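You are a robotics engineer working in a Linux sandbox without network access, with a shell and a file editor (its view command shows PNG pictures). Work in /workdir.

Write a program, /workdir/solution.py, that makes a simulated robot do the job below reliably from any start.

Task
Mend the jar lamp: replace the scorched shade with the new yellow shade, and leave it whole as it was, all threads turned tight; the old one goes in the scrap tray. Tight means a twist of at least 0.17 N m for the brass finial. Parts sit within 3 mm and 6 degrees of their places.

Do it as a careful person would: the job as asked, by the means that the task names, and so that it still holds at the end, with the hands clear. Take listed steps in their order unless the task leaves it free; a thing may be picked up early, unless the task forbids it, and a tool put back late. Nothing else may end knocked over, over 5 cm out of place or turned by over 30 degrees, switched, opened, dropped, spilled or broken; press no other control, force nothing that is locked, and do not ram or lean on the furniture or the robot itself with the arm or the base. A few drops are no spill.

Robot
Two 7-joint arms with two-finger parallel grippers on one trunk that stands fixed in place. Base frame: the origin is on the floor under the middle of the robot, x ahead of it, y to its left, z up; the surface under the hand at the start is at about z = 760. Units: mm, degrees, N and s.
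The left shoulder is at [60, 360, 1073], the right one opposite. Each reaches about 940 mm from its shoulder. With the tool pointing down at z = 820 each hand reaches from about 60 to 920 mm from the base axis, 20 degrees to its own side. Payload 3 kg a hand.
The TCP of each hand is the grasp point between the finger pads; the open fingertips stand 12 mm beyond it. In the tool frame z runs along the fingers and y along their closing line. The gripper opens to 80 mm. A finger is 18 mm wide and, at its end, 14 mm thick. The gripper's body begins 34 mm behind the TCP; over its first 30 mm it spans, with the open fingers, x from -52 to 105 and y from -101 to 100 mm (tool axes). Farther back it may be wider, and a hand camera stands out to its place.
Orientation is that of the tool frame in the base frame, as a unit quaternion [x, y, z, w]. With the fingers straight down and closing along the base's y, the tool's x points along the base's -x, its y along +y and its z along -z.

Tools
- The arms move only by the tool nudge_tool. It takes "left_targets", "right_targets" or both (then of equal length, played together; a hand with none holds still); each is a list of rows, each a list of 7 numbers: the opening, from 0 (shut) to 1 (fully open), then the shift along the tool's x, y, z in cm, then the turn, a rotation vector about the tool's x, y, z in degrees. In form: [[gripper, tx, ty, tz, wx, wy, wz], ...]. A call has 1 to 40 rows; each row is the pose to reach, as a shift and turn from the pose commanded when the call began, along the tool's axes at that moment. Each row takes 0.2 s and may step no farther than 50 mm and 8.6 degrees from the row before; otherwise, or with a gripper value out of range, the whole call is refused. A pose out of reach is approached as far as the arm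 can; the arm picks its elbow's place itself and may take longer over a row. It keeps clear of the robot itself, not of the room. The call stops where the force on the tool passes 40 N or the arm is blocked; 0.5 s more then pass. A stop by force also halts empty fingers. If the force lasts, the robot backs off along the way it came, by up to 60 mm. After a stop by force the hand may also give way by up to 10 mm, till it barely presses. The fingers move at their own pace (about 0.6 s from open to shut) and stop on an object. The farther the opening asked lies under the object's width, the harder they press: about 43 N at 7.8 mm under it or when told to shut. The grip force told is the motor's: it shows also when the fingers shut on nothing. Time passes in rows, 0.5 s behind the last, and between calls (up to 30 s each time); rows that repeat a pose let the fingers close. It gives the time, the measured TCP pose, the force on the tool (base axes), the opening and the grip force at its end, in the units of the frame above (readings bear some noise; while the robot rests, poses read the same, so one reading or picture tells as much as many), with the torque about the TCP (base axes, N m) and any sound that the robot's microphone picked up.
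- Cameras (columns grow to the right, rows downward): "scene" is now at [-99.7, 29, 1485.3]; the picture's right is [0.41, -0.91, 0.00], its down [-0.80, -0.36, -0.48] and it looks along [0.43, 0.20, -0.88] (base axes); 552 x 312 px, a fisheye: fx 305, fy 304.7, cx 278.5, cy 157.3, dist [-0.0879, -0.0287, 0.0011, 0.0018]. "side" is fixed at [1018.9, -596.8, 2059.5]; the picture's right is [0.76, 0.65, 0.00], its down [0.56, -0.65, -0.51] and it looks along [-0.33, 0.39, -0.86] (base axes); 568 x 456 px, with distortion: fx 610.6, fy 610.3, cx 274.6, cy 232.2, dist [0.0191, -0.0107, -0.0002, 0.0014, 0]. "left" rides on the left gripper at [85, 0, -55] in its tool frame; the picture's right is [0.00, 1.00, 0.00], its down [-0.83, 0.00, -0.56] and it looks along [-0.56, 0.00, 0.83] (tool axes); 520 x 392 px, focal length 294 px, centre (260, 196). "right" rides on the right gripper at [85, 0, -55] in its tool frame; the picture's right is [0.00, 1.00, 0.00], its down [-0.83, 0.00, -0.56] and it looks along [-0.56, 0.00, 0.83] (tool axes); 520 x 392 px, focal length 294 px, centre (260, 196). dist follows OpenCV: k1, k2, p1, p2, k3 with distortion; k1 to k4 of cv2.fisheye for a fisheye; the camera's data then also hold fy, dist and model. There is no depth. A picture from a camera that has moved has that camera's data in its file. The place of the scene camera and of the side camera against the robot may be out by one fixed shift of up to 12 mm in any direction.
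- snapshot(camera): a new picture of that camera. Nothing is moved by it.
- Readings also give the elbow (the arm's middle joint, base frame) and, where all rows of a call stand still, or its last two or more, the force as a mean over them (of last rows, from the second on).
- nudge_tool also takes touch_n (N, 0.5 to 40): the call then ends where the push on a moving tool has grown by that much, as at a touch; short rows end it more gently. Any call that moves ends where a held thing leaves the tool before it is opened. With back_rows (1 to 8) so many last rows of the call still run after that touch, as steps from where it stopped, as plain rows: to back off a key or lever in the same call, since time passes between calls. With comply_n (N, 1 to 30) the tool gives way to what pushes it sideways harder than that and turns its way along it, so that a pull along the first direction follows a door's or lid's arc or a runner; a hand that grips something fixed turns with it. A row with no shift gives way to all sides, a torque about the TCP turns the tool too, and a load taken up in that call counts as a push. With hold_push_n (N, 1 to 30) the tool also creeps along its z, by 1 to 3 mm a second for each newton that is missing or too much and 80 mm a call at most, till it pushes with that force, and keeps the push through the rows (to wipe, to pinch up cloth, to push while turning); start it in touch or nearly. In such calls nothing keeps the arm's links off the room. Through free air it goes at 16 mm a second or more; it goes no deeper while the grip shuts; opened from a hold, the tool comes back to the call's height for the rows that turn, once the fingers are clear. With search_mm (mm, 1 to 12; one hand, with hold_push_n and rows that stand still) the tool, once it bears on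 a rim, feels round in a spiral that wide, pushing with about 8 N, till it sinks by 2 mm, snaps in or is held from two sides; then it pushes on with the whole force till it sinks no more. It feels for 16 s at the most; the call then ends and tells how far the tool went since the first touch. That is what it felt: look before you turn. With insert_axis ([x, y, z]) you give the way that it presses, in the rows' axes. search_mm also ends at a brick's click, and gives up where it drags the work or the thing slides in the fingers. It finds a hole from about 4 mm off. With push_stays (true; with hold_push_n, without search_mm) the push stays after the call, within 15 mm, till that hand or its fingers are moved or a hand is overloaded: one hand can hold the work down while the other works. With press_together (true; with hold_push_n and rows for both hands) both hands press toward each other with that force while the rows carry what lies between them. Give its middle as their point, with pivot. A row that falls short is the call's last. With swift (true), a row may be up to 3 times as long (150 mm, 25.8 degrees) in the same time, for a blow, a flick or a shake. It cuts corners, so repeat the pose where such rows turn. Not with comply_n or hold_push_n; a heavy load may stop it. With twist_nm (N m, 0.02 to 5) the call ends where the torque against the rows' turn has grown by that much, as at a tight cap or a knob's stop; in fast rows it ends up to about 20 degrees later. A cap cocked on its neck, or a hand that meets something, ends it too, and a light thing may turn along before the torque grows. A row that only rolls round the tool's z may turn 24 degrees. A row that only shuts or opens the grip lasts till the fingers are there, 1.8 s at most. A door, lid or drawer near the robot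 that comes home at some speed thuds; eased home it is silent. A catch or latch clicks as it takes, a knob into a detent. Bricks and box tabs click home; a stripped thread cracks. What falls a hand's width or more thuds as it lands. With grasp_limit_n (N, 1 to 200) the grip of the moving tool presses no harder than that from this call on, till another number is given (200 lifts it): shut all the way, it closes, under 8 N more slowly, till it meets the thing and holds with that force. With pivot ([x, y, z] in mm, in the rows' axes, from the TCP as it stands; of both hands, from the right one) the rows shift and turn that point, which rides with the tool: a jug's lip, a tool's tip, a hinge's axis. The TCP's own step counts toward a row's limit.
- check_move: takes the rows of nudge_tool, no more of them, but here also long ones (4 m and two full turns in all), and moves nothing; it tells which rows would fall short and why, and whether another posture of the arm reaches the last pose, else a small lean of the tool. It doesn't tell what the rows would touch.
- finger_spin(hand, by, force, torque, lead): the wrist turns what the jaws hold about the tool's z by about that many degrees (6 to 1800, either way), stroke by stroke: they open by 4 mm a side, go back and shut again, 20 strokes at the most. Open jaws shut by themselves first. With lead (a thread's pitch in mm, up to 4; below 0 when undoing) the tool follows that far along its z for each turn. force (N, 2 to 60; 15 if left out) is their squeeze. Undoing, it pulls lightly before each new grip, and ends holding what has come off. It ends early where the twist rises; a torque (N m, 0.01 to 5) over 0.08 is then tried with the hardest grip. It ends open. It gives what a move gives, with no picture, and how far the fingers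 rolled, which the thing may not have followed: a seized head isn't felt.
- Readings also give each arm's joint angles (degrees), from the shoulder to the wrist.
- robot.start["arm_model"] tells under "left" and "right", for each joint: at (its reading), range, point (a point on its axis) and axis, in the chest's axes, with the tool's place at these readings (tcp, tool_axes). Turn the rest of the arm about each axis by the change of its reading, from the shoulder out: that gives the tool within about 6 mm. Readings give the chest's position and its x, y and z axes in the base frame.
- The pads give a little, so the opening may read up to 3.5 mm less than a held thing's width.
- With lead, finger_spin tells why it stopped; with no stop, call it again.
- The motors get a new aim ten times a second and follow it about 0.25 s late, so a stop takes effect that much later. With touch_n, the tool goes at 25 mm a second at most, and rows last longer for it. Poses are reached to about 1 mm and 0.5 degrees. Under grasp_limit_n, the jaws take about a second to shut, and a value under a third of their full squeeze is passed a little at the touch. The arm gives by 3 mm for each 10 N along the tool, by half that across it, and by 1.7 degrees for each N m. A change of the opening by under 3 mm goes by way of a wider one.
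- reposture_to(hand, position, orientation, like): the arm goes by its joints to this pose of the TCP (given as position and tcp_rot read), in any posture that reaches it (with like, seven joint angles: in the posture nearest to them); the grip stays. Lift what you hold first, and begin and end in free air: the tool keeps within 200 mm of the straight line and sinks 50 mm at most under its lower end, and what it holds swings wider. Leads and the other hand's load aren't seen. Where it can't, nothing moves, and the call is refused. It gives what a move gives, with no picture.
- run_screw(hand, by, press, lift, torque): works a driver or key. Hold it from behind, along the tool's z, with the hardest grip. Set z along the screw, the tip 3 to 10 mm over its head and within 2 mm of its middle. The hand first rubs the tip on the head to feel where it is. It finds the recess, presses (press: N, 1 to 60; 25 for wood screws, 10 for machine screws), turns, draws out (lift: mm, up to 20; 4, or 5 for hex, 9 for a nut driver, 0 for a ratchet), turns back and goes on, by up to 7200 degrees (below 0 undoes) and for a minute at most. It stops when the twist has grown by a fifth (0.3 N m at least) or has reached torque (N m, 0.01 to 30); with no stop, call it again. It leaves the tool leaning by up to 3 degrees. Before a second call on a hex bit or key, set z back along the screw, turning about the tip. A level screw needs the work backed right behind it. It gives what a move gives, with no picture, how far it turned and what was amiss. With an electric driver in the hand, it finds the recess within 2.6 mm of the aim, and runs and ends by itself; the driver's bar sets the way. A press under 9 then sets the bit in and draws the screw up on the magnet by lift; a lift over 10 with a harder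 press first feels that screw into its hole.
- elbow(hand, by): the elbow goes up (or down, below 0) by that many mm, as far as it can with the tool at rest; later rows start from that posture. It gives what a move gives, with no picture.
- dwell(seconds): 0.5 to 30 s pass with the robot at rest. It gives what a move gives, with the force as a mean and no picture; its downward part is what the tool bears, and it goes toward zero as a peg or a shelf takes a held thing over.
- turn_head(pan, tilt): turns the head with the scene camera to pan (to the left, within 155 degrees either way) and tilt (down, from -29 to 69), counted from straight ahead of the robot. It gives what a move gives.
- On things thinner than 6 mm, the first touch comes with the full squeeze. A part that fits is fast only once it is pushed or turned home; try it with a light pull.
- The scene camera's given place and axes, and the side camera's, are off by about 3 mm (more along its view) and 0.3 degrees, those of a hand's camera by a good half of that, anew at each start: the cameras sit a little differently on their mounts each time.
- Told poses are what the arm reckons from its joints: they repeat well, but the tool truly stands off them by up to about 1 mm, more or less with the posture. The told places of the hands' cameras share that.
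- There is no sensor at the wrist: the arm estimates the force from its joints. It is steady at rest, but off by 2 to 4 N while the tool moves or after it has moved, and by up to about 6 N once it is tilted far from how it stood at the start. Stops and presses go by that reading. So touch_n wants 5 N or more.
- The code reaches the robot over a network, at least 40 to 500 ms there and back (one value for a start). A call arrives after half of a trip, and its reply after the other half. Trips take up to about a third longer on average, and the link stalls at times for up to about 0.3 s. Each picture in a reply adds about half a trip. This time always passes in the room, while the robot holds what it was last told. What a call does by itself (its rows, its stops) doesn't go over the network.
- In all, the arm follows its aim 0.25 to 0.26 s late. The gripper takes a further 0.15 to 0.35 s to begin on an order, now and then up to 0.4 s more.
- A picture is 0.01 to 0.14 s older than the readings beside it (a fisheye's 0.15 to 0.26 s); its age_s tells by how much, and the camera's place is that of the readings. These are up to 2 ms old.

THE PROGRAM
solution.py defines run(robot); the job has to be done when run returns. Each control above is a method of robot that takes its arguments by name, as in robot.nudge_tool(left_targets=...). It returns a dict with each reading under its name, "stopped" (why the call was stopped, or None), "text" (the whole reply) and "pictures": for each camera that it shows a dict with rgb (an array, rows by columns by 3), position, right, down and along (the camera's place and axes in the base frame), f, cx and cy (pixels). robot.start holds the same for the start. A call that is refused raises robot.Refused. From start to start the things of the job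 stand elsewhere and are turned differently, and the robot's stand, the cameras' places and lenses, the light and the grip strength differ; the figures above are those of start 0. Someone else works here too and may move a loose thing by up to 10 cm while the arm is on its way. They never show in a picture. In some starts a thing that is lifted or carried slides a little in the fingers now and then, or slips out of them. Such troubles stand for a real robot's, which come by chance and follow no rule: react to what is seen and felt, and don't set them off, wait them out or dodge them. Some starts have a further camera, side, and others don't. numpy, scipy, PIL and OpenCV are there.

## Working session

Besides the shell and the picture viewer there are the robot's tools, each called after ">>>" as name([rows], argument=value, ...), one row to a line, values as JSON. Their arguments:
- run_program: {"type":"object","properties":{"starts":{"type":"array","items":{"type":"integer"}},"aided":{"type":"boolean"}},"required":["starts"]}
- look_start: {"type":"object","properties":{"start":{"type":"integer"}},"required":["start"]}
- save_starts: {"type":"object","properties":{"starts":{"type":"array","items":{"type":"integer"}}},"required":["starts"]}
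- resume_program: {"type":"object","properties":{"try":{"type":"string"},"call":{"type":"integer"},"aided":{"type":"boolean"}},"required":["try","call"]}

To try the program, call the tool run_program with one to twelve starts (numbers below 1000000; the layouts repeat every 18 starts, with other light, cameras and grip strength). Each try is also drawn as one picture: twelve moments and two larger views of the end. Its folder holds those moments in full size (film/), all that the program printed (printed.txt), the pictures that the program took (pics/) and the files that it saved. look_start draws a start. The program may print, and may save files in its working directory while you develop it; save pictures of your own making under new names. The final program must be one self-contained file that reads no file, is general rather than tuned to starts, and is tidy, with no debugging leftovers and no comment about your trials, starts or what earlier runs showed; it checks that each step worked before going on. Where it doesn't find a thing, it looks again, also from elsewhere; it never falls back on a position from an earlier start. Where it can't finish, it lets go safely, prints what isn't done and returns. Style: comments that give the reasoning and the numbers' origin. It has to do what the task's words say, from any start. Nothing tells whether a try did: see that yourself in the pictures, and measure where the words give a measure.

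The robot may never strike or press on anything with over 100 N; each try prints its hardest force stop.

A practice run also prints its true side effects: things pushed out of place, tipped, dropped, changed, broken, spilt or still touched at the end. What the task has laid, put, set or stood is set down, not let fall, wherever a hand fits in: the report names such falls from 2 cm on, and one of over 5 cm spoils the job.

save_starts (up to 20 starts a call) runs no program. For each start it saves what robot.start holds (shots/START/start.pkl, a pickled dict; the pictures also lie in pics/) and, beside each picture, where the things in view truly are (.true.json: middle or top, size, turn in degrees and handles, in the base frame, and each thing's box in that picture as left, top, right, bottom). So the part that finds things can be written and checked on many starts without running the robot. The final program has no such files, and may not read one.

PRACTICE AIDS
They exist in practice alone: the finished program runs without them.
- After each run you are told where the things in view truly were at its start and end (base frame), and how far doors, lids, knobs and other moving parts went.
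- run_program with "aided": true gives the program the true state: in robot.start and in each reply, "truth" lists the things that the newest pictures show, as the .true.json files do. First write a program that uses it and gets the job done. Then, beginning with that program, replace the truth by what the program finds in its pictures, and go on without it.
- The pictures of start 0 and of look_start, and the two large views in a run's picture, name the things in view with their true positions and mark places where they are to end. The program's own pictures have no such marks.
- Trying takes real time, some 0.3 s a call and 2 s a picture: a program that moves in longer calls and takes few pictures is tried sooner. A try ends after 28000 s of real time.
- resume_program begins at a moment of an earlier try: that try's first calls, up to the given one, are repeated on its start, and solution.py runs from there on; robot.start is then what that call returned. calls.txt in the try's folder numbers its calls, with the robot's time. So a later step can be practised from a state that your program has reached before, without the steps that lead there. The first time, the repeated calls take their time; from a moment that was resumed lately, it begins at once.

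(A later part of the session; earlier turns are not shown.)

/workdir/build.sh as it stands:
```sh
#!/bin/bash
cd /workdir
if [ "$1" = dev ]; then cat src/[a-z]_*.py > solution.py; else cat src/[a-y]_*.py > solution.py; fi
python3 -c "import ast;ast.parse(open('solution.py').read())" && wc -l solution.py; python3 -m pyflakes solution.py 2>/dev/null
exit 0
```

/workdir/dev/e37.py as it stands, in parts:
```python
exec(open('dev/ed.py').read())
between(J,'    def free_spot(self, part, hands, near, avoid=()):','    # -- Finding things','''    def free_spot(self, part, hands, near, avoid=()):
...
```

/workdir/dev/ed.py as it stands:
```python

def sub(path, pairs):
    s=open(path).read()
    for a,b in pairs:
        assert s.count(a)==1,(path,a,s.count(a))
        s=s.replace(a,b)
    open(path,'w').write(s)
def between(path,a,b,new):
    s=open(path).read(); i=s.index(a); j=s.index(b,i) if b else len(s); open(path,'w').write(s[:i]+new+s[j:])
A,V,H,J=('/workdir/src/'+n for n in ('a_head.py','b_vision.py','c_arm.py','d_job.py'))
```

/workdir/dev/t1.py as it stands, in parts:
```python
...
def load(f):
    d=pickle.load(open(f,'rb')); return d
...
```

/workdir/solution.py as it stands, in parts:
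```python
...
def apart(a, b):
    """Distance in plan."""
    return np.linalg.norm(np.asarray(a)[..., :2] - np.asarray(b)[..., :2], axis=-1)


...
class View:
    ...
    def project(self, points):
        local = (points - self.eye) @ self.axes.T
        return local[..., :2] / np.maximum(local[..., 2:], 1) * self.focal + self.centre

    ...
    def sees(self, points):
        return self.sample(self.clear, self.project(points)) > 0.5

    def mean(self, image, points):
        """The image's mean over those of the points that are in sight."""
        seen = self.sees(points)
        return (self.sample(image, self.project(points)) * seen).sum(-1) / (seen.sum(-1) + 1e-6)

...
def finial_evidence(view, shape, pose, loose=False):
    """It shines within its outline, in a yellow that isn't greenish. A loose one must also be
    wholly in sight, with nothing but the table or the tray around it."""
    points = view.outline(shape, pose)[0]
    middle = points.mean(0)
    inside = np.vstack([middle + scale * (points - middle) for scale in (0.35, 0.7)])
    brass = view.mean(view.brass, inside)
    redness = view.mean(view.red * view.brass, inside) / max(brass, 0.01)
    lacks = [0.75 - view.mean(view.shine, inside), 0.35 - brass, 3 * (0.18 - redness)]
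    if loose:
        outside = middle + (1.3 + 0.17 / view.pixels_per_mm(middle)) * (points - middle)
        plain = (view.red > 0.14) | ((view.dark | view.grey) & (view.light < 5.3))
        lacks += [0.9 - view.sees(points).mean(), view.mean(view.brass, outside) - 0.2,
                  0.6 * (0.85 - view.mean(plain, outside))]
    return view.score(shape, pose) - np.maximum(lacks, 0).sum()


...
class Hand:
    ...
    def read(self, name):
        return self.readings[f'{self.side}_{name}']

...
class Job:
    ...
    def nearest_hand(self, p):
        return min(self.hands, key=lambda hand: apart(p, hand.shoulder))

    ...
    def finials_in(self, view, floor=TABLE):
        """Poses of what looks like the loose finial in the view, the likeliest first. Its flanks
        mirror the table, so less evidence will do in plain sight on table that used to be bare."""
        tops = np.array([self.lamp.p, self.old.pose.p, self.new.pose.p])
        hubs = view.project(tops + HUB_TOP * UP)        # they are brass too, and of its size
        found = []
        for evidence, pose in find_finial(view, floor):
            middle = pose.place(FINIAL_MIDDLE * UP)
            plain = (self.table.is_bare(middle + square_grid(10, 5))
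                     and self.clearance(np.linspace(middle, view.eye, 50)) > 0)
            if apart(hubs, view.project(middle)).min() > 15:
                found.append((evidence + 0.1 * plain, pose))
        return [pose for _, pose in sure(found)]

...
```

```bash
cd /workdir && cat > dev/t52.py <<'EOF'
import pickle,numpy as np,sys
R=pickle.load(open('/workdir/dev/t51.pkl','rb'))
def ev(c,obr,ob0,pl0,plw):
    lacks=[0.75-c['shine'],0.35-c['brass'],3*(0.18-c['red']),0.9-c['sees'],c[obr]-ob0,plw*(pl0-c['plain'])]
    return c['score']-np.maximum(lacks,0).sum()
for par in [('obr',0.2,0.85,0.6),('obr2',0.2,0.85,0.6),('obr3',0.2,0.85,0.6),('obr2',0.2,0.7,0.6),('obr2',0.2,0.6,0.8),('obr2',0.2,0.55,1.0),('obr2',0.15,0.55,1.0),('obr2',0.1,0.55,1.0),('obr2',0.2,0.5,1.0)]:
    tp=[];fp=[];wrong=[];hubs=[]
    for f,T,seen,C in R:
        ontable=T['centre'][2]<800
        near=[(ev(c,*par),c) for c in C if c['d']<30 and ontable]
        far=[(ev(c,*par),c) for c in C if (c['d']>=30) and c['hub']>15]
        hb=[ev(c,*par) for c in C if c['hub']<=15]
        if hb: hubs.append(max(hb))
        if near:
            e,c=max(near,key=lambda q:q[0]); tp.append((e,f,c))
            if abs(c['tilt']-T['tilt'])>30 and e>0.42: wrong.append((round(e,2),f[14:],round(c['tilt']),T['tilt']))
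        if far:
            e,c=max(far,key=lambda q:q[0]); fp.append((e,f,c))
    te=np.array([x[0] for x in tp]); fe=np.array([x[0] for x in fp])
    print(par,'TP',len(te),[(te>t).sum() for t in (.42,.52,.6)],'FP',len(fe),[(fe>t).sum() for t in (.42,.52,.6)],'hubs',[(np.array(hubs)>t).sum() for t in (.42,.52,.6)],'wrong',len(wrong))
    if len(sys.argv)>1 and par==eval(sys.argv[1]):
        for e,f,c in sorted(fp,key=lambda q:-q[0])[:22]: print('  FP',round(e,2),f[14:],c['p'].round(),round(c['tilt']),{k:round(float(c[k]),2) for k in ('score','shine','brass','red','obr','obr2','plain','ppm','hub')})
        for e,f,c in sorted(tp,key=lambda q:q[0])[:30]: print('  TP',round(e,2),f[14:],c['p'].round(),round(c['tilt']),{k:round(float(c[k]),2) for k in ('score','shine','brass','red','obr','obr2','plain','ppm','sees')})
        for w in wrong: print('  wrong',w)
EOF
python3 dev/t52.py "('obr2',0.2,0.6,0.8)"
```

```text
('obr', 0.2, 0.85, 0.6) TP 201 [np.int64(176), np.int64(157), np.int64(130)] FP 207 [np.int64(27), np.int64(1), np.int64(0)] hubs [np.int64(45), np.int64(39), np.int64(27)] wrong 8
('obr2', 0.2, 0.85, 0.6) TP 201 [np.int64(184), np.int64(158), np.int64(130)] FP 207 [np.int64(27), np.int64(1), np.int64(0)] hubs [np.int64(45), np.int64(40), np.int64(27)] wrong 7
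('obr3', 0.2, 0.85, 0.6) TP 201 [np.int64(184), np.int64(160), np.int64(131)] FP 207 [np.int64(28), np.int64(1), np.int64(0)] hubs [np.int64(45), np.int64(40), np.int64(28)] wrong 10
('obr2', 0.2, 0.7, 0.6) TP 201 [np.int64(186), np.int64(168), np.int64(133)] FP 207 [np.int64(51), np.int64(2), np.int64(0)] hubs [np.int64(47), np.int64(41), np.int64(29)] wrong 3
('obr2', 0.2, 0.6, 0.8) TP 201 [np.int64(188), np.int64(169), np.int64(140)] FP 207 [np.int64(66), np.int64(3), np.int64(0)] hubs [np.int64(48), np.int64(43), np.int64(29)] wrong 4
  FP 0.56 031_start322/view_100.pkl [706. 106. 791.] 143 {'score': 0.56, 'shine': 0.79, 'brass': 0.71, 'red': 0.28, 'obr': 0.12, 'obr2': 0.12, 'plain': 0.8, 'ppm': 0.42, 'hub': 170.67}
  FP 0.53 029_start310/view_034.pkl [652. 225. 760.] 0 {'score': 0.53, 'shine': 0.97, 'brass': 0.97, 'red': 0.3, 'obr': 0.17, 'obr2': 0.17, 'plain': 0.6, 'ppm': 0.47, 'hub': 97.81}
  FP 0.52 031_start322/view_115.pkl [705. 106. 791.] 143 {'score': 0.52, 'shine': 0.77, 'brass': 0.66, 'red': 0.27, 'obr': 0.13, 'obr2': 0.13, 'plain': 0.77, 'ppm': 0.41, 'hub': 165.25}
  FP 0.51 029_start310/view_030.pkl [656. 231. 791.] 143 {'score': 0.53, 'shine': 0.83, 'brass': 0.83, 'red': 0.31, 'obr': 0.01, 'obr2': 0.01, 'plain': 0.58, 'ppm': 0.48, 'hub': 107.72}
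  FP 0.5 031_start322/view_094.pkl [1072.  287.  794.] 161 {'score': 0.52, 'shine': 0.79, 'brass': 0.57, 'red': 0.26, 'obr': 0.05, 'obr2': 0.01, 'plain': 0.58, 'ppm': 0.65, 'hub': 212.18}
  FP 0.5 029_start310/view_044.pkl [730. 217. 794.] 161 {'score': 0.51, 'shine': 0.84, 'brass': 0.66, 'red': 0.28, 'obr': 0.2, 'obr2': 0.2, 'plain': 0.73, 'ppm': 0.45, 'hub': 107.42}
  FP 0.5 031_start322/view_097.pkl [570. 302. 760.] 0 {'score': 0.5, 'shine': 0.75, 'brass': 0.72, 'red': 0.22, 'obr': 0.16, 'obr2': 0.14, 'plain': 0.74, 'ppm': 0.53, 'hub': 46.94}
  FP 0.5 031_start322/view_081.pkl [616. 342. 772.] 90 {'score': 0.5, 'shine': 0.75, 'brass': 0.75, 'red': 0.2, 'obr': 0.14, 'obr2': 0.14, 'plain': 0.86, 'ppm': 0.51, 'hub': 44.13}
  FP 0.49 031_start322/view_111.pkl [697. 136. 794.] 161 {'score': 0.49, 'shine': 0.8, 'brass': 0.76, 'red': 0.26, 'obr': 0.11, 'obr2': 0.11, 'plain': 0.75, 'ppm': 0.4, 'hub': 96.78}
  FP 0.49 031_start322/view_090.pkl [624. 346. 772.] 90 {'score': 0.49, 'shine': 0.77, 'brass': 0.73, 'red': 0.19, 'obr': 0.16, 'obr2': 0.16, 'plain': 0.9, 'ppm': 0.51, 'hub': 43.52}
  FP 0.49 031_start322/view_114.pkl [703.   9. 760.] 0 {'score': 0.51, 'shine': 0.98, 'brass': 0.93, 'red': 0.17, 'obr': 0.17, 'obr2': 0.15, 'plain': 0.61, 'ppm': 0.45, 'hub': 149.02}
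  FP 0.49 031_start322/view_112.pkl [607. 305. 772.] 90 {'score': 0.52, 'shine': 0.72, 'brass': 0.63, 'red': 0.2, 'obr': 0.16, 'obr2': 0.16, 'plain': 0.71, 'ppm': 0.5, 'hub': 40.77}
  FP 0.49 031_start322/view_089.pkl [698. 135. 794.] 161 {'score': 0.5, 'shine': 0.74, 'brass': 0.73, 'red': 0.27, 'obr': 0.1, 'obr2': 0.1, 'plain': 0.76, 'ppm': 0.4, 'hub': 101.64}
  FP 0.49 031_start322/view_092.pkl [1084.  274.  772.] 90 {'score': 0.49, 'shine': 0.76, 'brass': 0.76, 'red': 0.27, 'obr': 0.1, 'obr2': 0.03, 'plain': 0.71, 'ppm': 0.69, 'hub': 206.34}
  FP 0.49 030_start312/view_053.pkl [ 676. -142.  772.] 90 {'score': 0.58, 'shine': 0.75, 'brass': 0.75, 'red': 0.3, 'obr': 0.19, 'obr2': 0.19, 'plain': 0.95, 'ppm': 0.45, 'hub': 153.66}
  FP 0.48 031_start307/view_025.pkl [627.  17. 794.] 161 {'score': 0.59, 'shine': 0.93, 'brass': 0.93, 'red': 0.29, 'obr': 0.27, 'obr2': 0.27, 'plain': 0.56, 'ppm': 0.72, 'hub': 164.48}
  FP 0.48 029_start310/view_059.pkl [640. 276. 772.] 90 {'score': 0.51, 'shine': 0.99, 'brass': 0.99, 'red': 0.34, 'obr': 0.02, 'obr2': 0.02, 'plain': 0.56, 'ppm': 0.33, 'hub': 125.23}
  FP 0.48 029_start310/view_056.pkl [610. 705. 772.] 90 {'score': 0.48, 'shine': 0.74, 'brass': 0.72, 'red': 0.23, 'obr': 0.2, 'obr2': 0.2, 'plain': 0.79, 'ppm': 0.38, 'hub': 39.19}
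  FP 0.48 031_start322/view_096.pkl [702. 127. 791.] 143 {'score': 0.48, 'shine': 0.74, 'brass': 0.63, 'red': 0.28, 'obr': 0.12, 'obr2': 0.12, 'plain': 0.79, 'ppm': 0.4, 'hub': 102.22}
  FP 0.48 031_start322/view_080.pkl [635.  54. 791.] 143 {'score': 0.55, 'shine': 0.99, 'brass': 0.99, 'red': 0.19, 'obr': 0.06, 'obr2': 0.06, 'plain': 0.51, 'ppm': 0.44, 'hub': 128.24}
  FP 0.47 026_start0/view_052.pkl [1079.  280.  772.] 90 {'score': 0.47, 'shine': 0.83, 'brass': 0.83, 'red': 0.29, 'obr': 0.09, 'obr2': 0.0, 'plain': 0.64, 'ppm': 0.47, 'hub': 478.08}
  FP 0.47 029_start310/view_045.pkl [919. 344. 772.] 90 {'score': 0.59, 'shine': 1.0, 'brass': 1.0, 'red': 0.15, 'obr': 0.28, 'obr2': 0.24, 'plain': 0.76, 'ppm': 0.78, 'hub': 113.71}
  TP 0.35 031_start322/view_060.pkl [793. 247. 772.] 90 {'score': 0.35, 'shine': 0.92, 'brass': 0.92, 'red': 0.18, 'obr': 0.15, 'obr2': 0.12, 'plain': 0.83, 'ppm': 0.42, 'sees': 1.0}
  TP 0.37 031_start322/view_047.pkl [793. 240. 772.] 90 {'score': 0.37, 'shine': 0.99, 'brass': 0.99, 'red': 0.21, 'obr': 0.14, 'obr2': 0.11, 'plain': 0.8, 'ppm': 0.42, 'sees': 1.0}
  TP 0.37 031_start322/view_081.pkl [812. 266. 772.] 90 {'score': 0.54, 'shine': 1.0, 'brass': 1.0, 'red': 0.14, 'obr': 0.27, 'obr2': 0.24, 'plain': 0.64, 'ppm': 0.43, 'sees': 1.0}
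  TP 0.38 031_start322/view_119.pkl [829. 228. 772.] 90 {'score': 0.54, 'shine': 0.99, 'brass': 0.99, 'red': 0.2, 'obr': 0.15, 'obr2': 0.08, 'plain': 0.66, 'ppm': 0.58, 'sees': 0.74}
  TP 0.38 031_start322/view_090.pkl [811. 266. 772.] 90 {'score': 0.52, 'shine': 1.0, 'brass': 1.0, 'red': 0.13, 'obr': 0.24, 'obr2': 0.21, 'plain': 0.63, 'ppm': 0.44, 'sees': 1.0}
  TP 0.38 031_start322/view_097.pkl [812. 266. 772.] 90 {'score': 0.55, 'shine': 1.0, 'brass': 1.0, 'red': 0.14, 'obr': 0.26, 'obr2': 0.23, 'plain': 0.66, 'ppm': 0.44, 'sees': 1.0}
  TP 0.39 031_start322/view_079.pkl [795. 243. 772.] 90 {'score': 0.39, 'shine': 1.0, 'brass': 1.0, 'red': 0.18, 'obr': 0.21, 'obr2': 0.17, 'plain': 0.82, 'ppm': 0.41, 'sees': 1.0}
  TP 0.39 031_start322/view_088.pkl [797. 242. 772.] 90 {'score': 0.39, 'shine': 1.0, 'brass': 1.0, 'red': 0.18, 'obr': 0.22, 'obr2': 0.19, 'plain': 0.8, 'ppm': 0.41, 'sees': 1.0}
  TP 0.4 031_start322/view_095.pkl [798. 242. 772.] 90 {'score': 0.4, 'shine': 1.0, 'brass': 1.0, 'red': 0.19, 'obr': 0.23, 'obr2': 0.2, 'plain': 0.86, 'ppm': 0.41, 'sees': 1.0}
  TP 0.4 031_start322/view_109.pkl [789. 247. 772.] 90 {'score': 0.46, 'shine': 0.93, 'brass': 0.91, 'red': 0.26, 'obr': 0.34, 'obr2': 0.05, 'plain': 0.53, 'ppm': 1.1, 'sees': 1.0}
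  TP 0.4 031_start322/view_110.pkl [790. 242. 772.] 90 {'score': 0.4, 'shine': 0.94, 'brass': 0.94, 'red': 0.27, 'obr': 0.14, 'obr2': 0.11, 'plain': 0.72, 'ppm': 0.42, 'sees': 1.0}
  TP 0.41 031_start322/view_104.pkl [811. 254. 772.] 90 {'score': 0.49, 'shine': 1.0, 'brass': 1.0, 'red': 0.2, 'obr': 0.08, 'obr2': 0.05, 'plain': 0.78, 'ppm': 0.58, 'sees': 0.82}
  TP 0.41 031_start322/view_112.pkl [796. 248. 772.] 90 {'score': 0.44, 'shine': 1.0, 'brass': 1.0, 'red': 0.2, 'obr': 0.26, 'obr2': 0.17, 'plain': 0.57, 'ppm': 0.44, 'sees': 1.0}
  TP 0.43 031_start322/view_049.pkl [787. 228. 772.] 90 {'score': 0.43, 'shine': 0.94, 'brass': 0.85, 'red': 0.23, 'obr': 0.17, 'obr2': 0.08, 'plain': 0.64, 'ppm': 0.44, 'sees': 1.0}
  TP 0.43 031_start322/view_067.pkl [803. 233. 772.] 90 {'score': 0.5, 'shine': 0.97, 'brass': 0.94, 'red': 0.16, 'obr': 0.25, 'obr2': 0.22, 'plain': 0.84, 'ppm': 0.4, 'sees': 1.0}
  TP 0.45 025_start206/view_040.pkl [ 561. -205.  772.] 90 {'score': 0.45, 'shine': 0.94, 'brass': 0.85, 'red': 0.26, 'obr': 0.01, 'obr2': 0.01, 'plain': 1.0, 'ppm': 1.07, 'sees': 1.0}
  TP 0.45 025_start206/view_047.pkl [ 578. -219.  760.] 0 {'score': 0.45, 'shine': 0.97, 'brass': 0.97, 'red': 0.31, 'obr': 0.15, 'obr2': 0.15, 'plain': 0.92, 'ppm': 0.76, 'sees': 1.0}
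  TP 0.45 031_start322/view_113.pkl [826. 250. 772.] 90 {'score': 0.51, 'shine': 0.89, 'brass': 0.89, 'red': 0.16, 'obr': 0.2, 'obr2': 0.09, 'plain': 0.83, 'ppm': 0.32, 'sees': 1.0}
  TP 0.46 031_start322/view_062.pkl [829. 235. 772.] 90 {'score': 0.52, 'shine': 0.99, 'brass': 0.99, 'red': 0.16, 'obr': 0.21, 'obr2': 0.15, 'plain': 0.8, 'ppm': 0.35, 'sees': 1.0}
  TP 0.46 031_start322/view_114.pkl [804. 231. 772.] 90 {'score': 0.46, 'shine': 0.97, 'brass': 0.9, 'red': 0.18, 'obr': 0.25, 'obr2': 0.19, 'plain': 0.78, 'ppm': 0.41, 'sees': 1.0}
  TP 0.46 025_start206/view_043.pkl [ 562. -205.  772.] 90 {'score': 0.5, 'shine': 0.71, 'brass': 0.64, 'red': 0.25, 'obr': 0.0, 'obr2': 0.0, 'plain': 1.0, 'ppm': 0.36, 'sees': 1.0}
  TP 0.46 025_start206/view_048.pkl [ 558. -202.  772.] 90 {'score': 0.49, 'shine': 0.72, 'brass': 0.57, 'red': 0.28, 'obr': 0.0, 'obr2': 0.0, 'plain': 1.0, 'ppm': 0.76, 'sees': 1.0}
  TP 0.47 031_start322/view_063.pkl [827. 238. 772.] 90 {'score': 0.5, 'shine': 0.97, 'brass': 0.88, 'red': 0.21, 'obr': 0.21, 'obr2': 0.05, 'plain': 0.57, 'ppm': 0.44, 'sees': 1.0}
  TP 0.47 031_start322/view_098.pkl [791. 242. 772.] 90 {'score': 0.5, 'shine': 0.81, 'brass': 0.81, 'red': 0.17, 'obr': 0.11, 'obr2': 0.07, 'plain': 0.84, 'ppm': 0.33, 'sees': 1.0}
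  TP 0.47 031_start322/view_048.pkl [789. 243. 772.] 90 {'score': 0.47, 'shine': 0.99, 'brass': 0.99, 'red': 0.2, 'obr': 0.2, 'obr2': 0.16, 'plain': 0.85, 'ppm': 0.35, 'sees': 1.0}
  TP 0.49 030_start312/view_021.pkl [654. 402. 772.] 90 {'score': 0.49, 'shine': 0.98, 'brass': 0.98, 'red': 0.28, 'obr': 0.04, 'obr2': 0.03, 'plain': 1.0, 'ppm': 1.06, 'sees': 1.0}
  TP 0.5 031_start322/view_089.pkl [829. 235. 772.] 90 {'score': 0.54, 'shine': 1.0, 'brass': 1.0, 'red': 0.17, 'obr': 0.13, 'obr2': 0.07, 'plain': 0.8, 'ppm': 0.35, 'sees': 1.0}
  TP 0.5 031_start322/view_052.pkl [815. 238. 791.] 143 {'score': 0.52, 'shine': 0.96, 'brass': 0.9, 'red': 0.17, 'obr': 0.24, 'obr2': 0.08, 'plain': 0.62, 'ppm': 0.41, 'sees': 1.0}
  TP 0.51 031_start322/view_099.pkl [809. 263. 772.] 90 {'score': 0.51, 'shine': 0.98, 'brass': 0.91, 'red': 0.2, 'obr': 0.15, 'obr2': 0.09, 'plain': 0.67, 'ppm': 0.41, 'sees': 1.0}
  TP 0.51 025_start206/view_041.pkl [ 559. -218.  794.] 161 {'score': 0.58, 'shine': 0.69, 'brass': 0.62, 'red': 0.2, 'obr': 0.06, 'obr2': 0.06, 'plain': 0.95, 'ppm': 0.41, 'sees': 1.0}
  wrong (np.float64(0.51), '025_start206/view_041.pkl', 161, 91)
  wrong (np.float64(0.45), '025_start206/view_047.pkl', 0, 91)
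  wrong (np.float64(0.52), '030_start307/view_049.pkl', 0, 91)
  wrong (np.float64(0.5), '031_start322/view_052.pkl', 143, 91)
('obr2', 0.2, 0.55, 1.0) TP 201 [np.int64(190), np.int64(169), np.int64(141)] FP 207 [np.int64(69), np.int64(5), np.int64(0)] hubs [np.int64(48), np.int64(43), np.int64(29)] wrong 4
('obr2', 0.15, 0.55, 1.0) TP 201 [np.int64(187), np.int64(169), np.int64(139)] FP 207 [np.int64(56), np.int64(4), np.int64(0)] hubs [np.int64(48), np.int64(42), np.int64(28)] wrong 4
('obr2', 0.1, 0.55, 1.0) TP 201 [np.int64(184), np.int64(166), np.int64(138)] FP 207 [np.int64(50), np.int64(3), np.int64(0)] hubs [np.int64(47), np.int64(36), np.int64(23)] wrong 2
('obr2', 0.2, 0.5, 1.0) TP 201 [np.int64(190), np.int64(169), np.int64(141)] FP 207 [np.int64(75), np.int64(7), np.int64(0)] hubs [np.int64(48), np.int64(44), np.int64(30)] wrong 4
```

```bash
cd /workdir && cat > dev/t53.py <<'EOF'
import pickle,numpy as np,sys,itertools
R=pickle.load(open('/workdir/dev/t51.pkl','rb'))
def ev(c,obr,ob0,pl0,plw):
    lacks=[0.75-c['shine'],0.35-c['brass'],3*(0.18-c['red']),0.9-c['sees'],c[obr]-ob0,plw*(pl0-c['plain'])]
    return c['score']-np.maximum(lacks,0).sum()
for par in [('obr',0.2,0.85,0.6)]+list(itertools.product(['obr2'],(0.1,0.15,0.2),(0.6,0.65,0.7),(0.6,1.0))):
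    out=[]
    for close in (1,0):
        tp=[];fp=[];wrong=0
        for f,T,seen,C in R:
            ontable=T['centre'][2]<800
            C=[c for c in C if (c['ppm']>0.7)==close]
            near=[(ev(c,*par),c) for c in C if c['d']<30 and ontable]
            far=[(ev(c,*par),c) for c in C if (c['d']>=30) and c['hub']>15]
            if near:
                e,c=max(near,key=lambda q:q[0]); tp.append(e)
                wrong+= abs(c['tilt']-T['tilt'])>30 and e>0.42
            if far: fp.append(max(e for e,c in far))
        tp=np.array(tp);fp=np.array(fp)
        out+=['|','close' if close else 'far','TP',len(tp),[int((tp>t).sum()) for t in (.42,.52)],'FP',[int((fp>t).sum()) for t in (.42,.52)],'wrong',int(wrong)]
    print(par,*out)
EOF
python3 dev/t53.py
```

```text
('obr', 0.2, 0.85, 0.6) | close TP 163 [156, 146] FP [2, 0] wrong 7 | far TP 39 [20, 11] FP [25, 1] wrong 1
('obr2', 0.1, 0.6, 0.6) | close TP 163 [161, 155] FP [4, 0] wrong 0 | far TP 39 [22, 11] FP [46, 1] wrong 2
('obr2', 0.1, 0.6, 1.0) | close TP 163 [161, 155] FP [4, 0] wrong 0 | far TP 39 [22, 11] FP [41, 1] wrong 2
('obr2', 0.1, 0.65, 0.6) | close TP 163 [161, 155] FP [4, 0] wrong 0 | far TP 39 [22, 11] FP [35, 1] wrong 2
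('obr2', 0.1, 0.65, 1.0) | close TP 163 [161, 153] FP [4, 0] wrong 0 | far TP 39 [20, 11] FP [29, 1] wrong 1
('obr2', 0.1, 0.7, 0.6) | close TP 163 [161, 153] FP [3, 0] wrong 0 | far TP 39 [20, 11] FP [29, 1] wrong 1
('obr2', 0.1, 0.7, 1.0) | close TP 163 [161, 149] FP [3, 0] wrong 0 | far TP 39 [20, 11] FP [24, 1] wrong 1
('obr2', 0.15, 0.6, 0.6) | close TP 163 [162, 156] FP [5, 0] wrong 2 | far TP 39 [24, 13] FP [51, 2] wrong 2
('obr2', 0.15, 0.6, 1.0) | close TP 163 [162, 156] FP [5, 0] wrong 2 | far TP 39 [24, 13] FP [46, 2] wrong 2
('obr2', 0.15, 0.65, 0.6) | close TP 163 [162, 156] FP [4, 0] wrong 2 | far TP 39 [24, 13] FP [41, 2] wrong 2
('obr2', 0.15, 0.65, 1.0) | close TP 163 [162, 155] FP [4, 0] wrong 2 | far TP 39 [22, 13] FP [36, 2] wrong 1
('obr2', 0.15, 0.7, 0.6) | close TP 163 [162, 155] FP [3, 0] wrong 2 | far TP 39 [22, 13] FP [37, 2] wrong 1
('obr2', 0.15, 0.7, 1.0) | close TP 163 [162, 150] FP [3, 0] wrong 2 | far TP 39 [22, 13] FP [29, 2] wrong 1
('obr2', 0.2, 0.6, 0.6) | close TP 163 [162, 156] FP [11, 0] wrong 2 | far TP 39 [26, 13] FP [59, 3] wrong 2
('obr2', 0.2, 0.6, 1.0) | close TP 163 [162, 156] FP [9, 0] wrong 2 | far TP 39 [26, 13] FP [54, 3] wrong 2
('obr2', 0.2, 0.65, 0.6) | close TP 163 [162, 156] FP [8, 0] wrong 2 | far TP 39 [26, 13] FP [49, 2] wrong 2
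('obr2', 0.2, 0.65, 1.0) | close TP 163 [162, 155] FP [8, 0] wrong 2 | far TP 39 [24, 13] FP [43, 2] wrong 1
('obr2', 0.2, 0.7, 0.6) | close TP 163 [162, 155] FP [7, 0] wrong 2 | far TP 39 [24, 13] FP [44, 2] wrong 1
('obr2', 0.2, 0.7, 1.0) | close TP 163 [162, 151] FP [6, 0] wrong 4 | far TP 39 [24, 13] FP [37, 2] wrong 1
```

```bash
cd /workdir && cp -r src dev/src_031 && cat > dev/e50.py <<'EOF'
exec(open('dev/ed.py').read())
sub(V,[('''    """It shines within its outline, in a yellow that isn't greenish. A loose one must also be
    wholly in sight, with nothing but the table or the tray around it."""''',
'''    """It shines within its outline, in a yellow that isn't greenish. A loose one must also be
    wholly in sight, with no more of that yellow around it but mostly the table or the tray."""'''),
('''        lacks += [0.9 - view.sees(points).mean(), view.mean(view.brass, outside) - 0.2,
                  0.6 * (0.85 - view.mean(plain, outside))]''',
'''        lacks += [0.9 - view.sees(points).mean(), 0.6 * (0.65 - view.mean(plain, outside)),
                  view.mean(view.brass * (view.red > 0.1), outside) - 0.1]''')])
sub(J,[('''            if apart(hubs, view.project(middle)).min() > 15:
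                found.append''','''            in_reach = apart(middle, self.nearest_hand(middle).shoulder) < 900
            if in_reach and apart(hubs, view.project(middle)).min() > 15:
                found.append''')])
EOF
python3 dev/e50.py && awk 'length>100' src/[a-y]_*.py; ./build.sh dev; grep -c FAULT solution.py
```

```text
1868 solution.py
0
```

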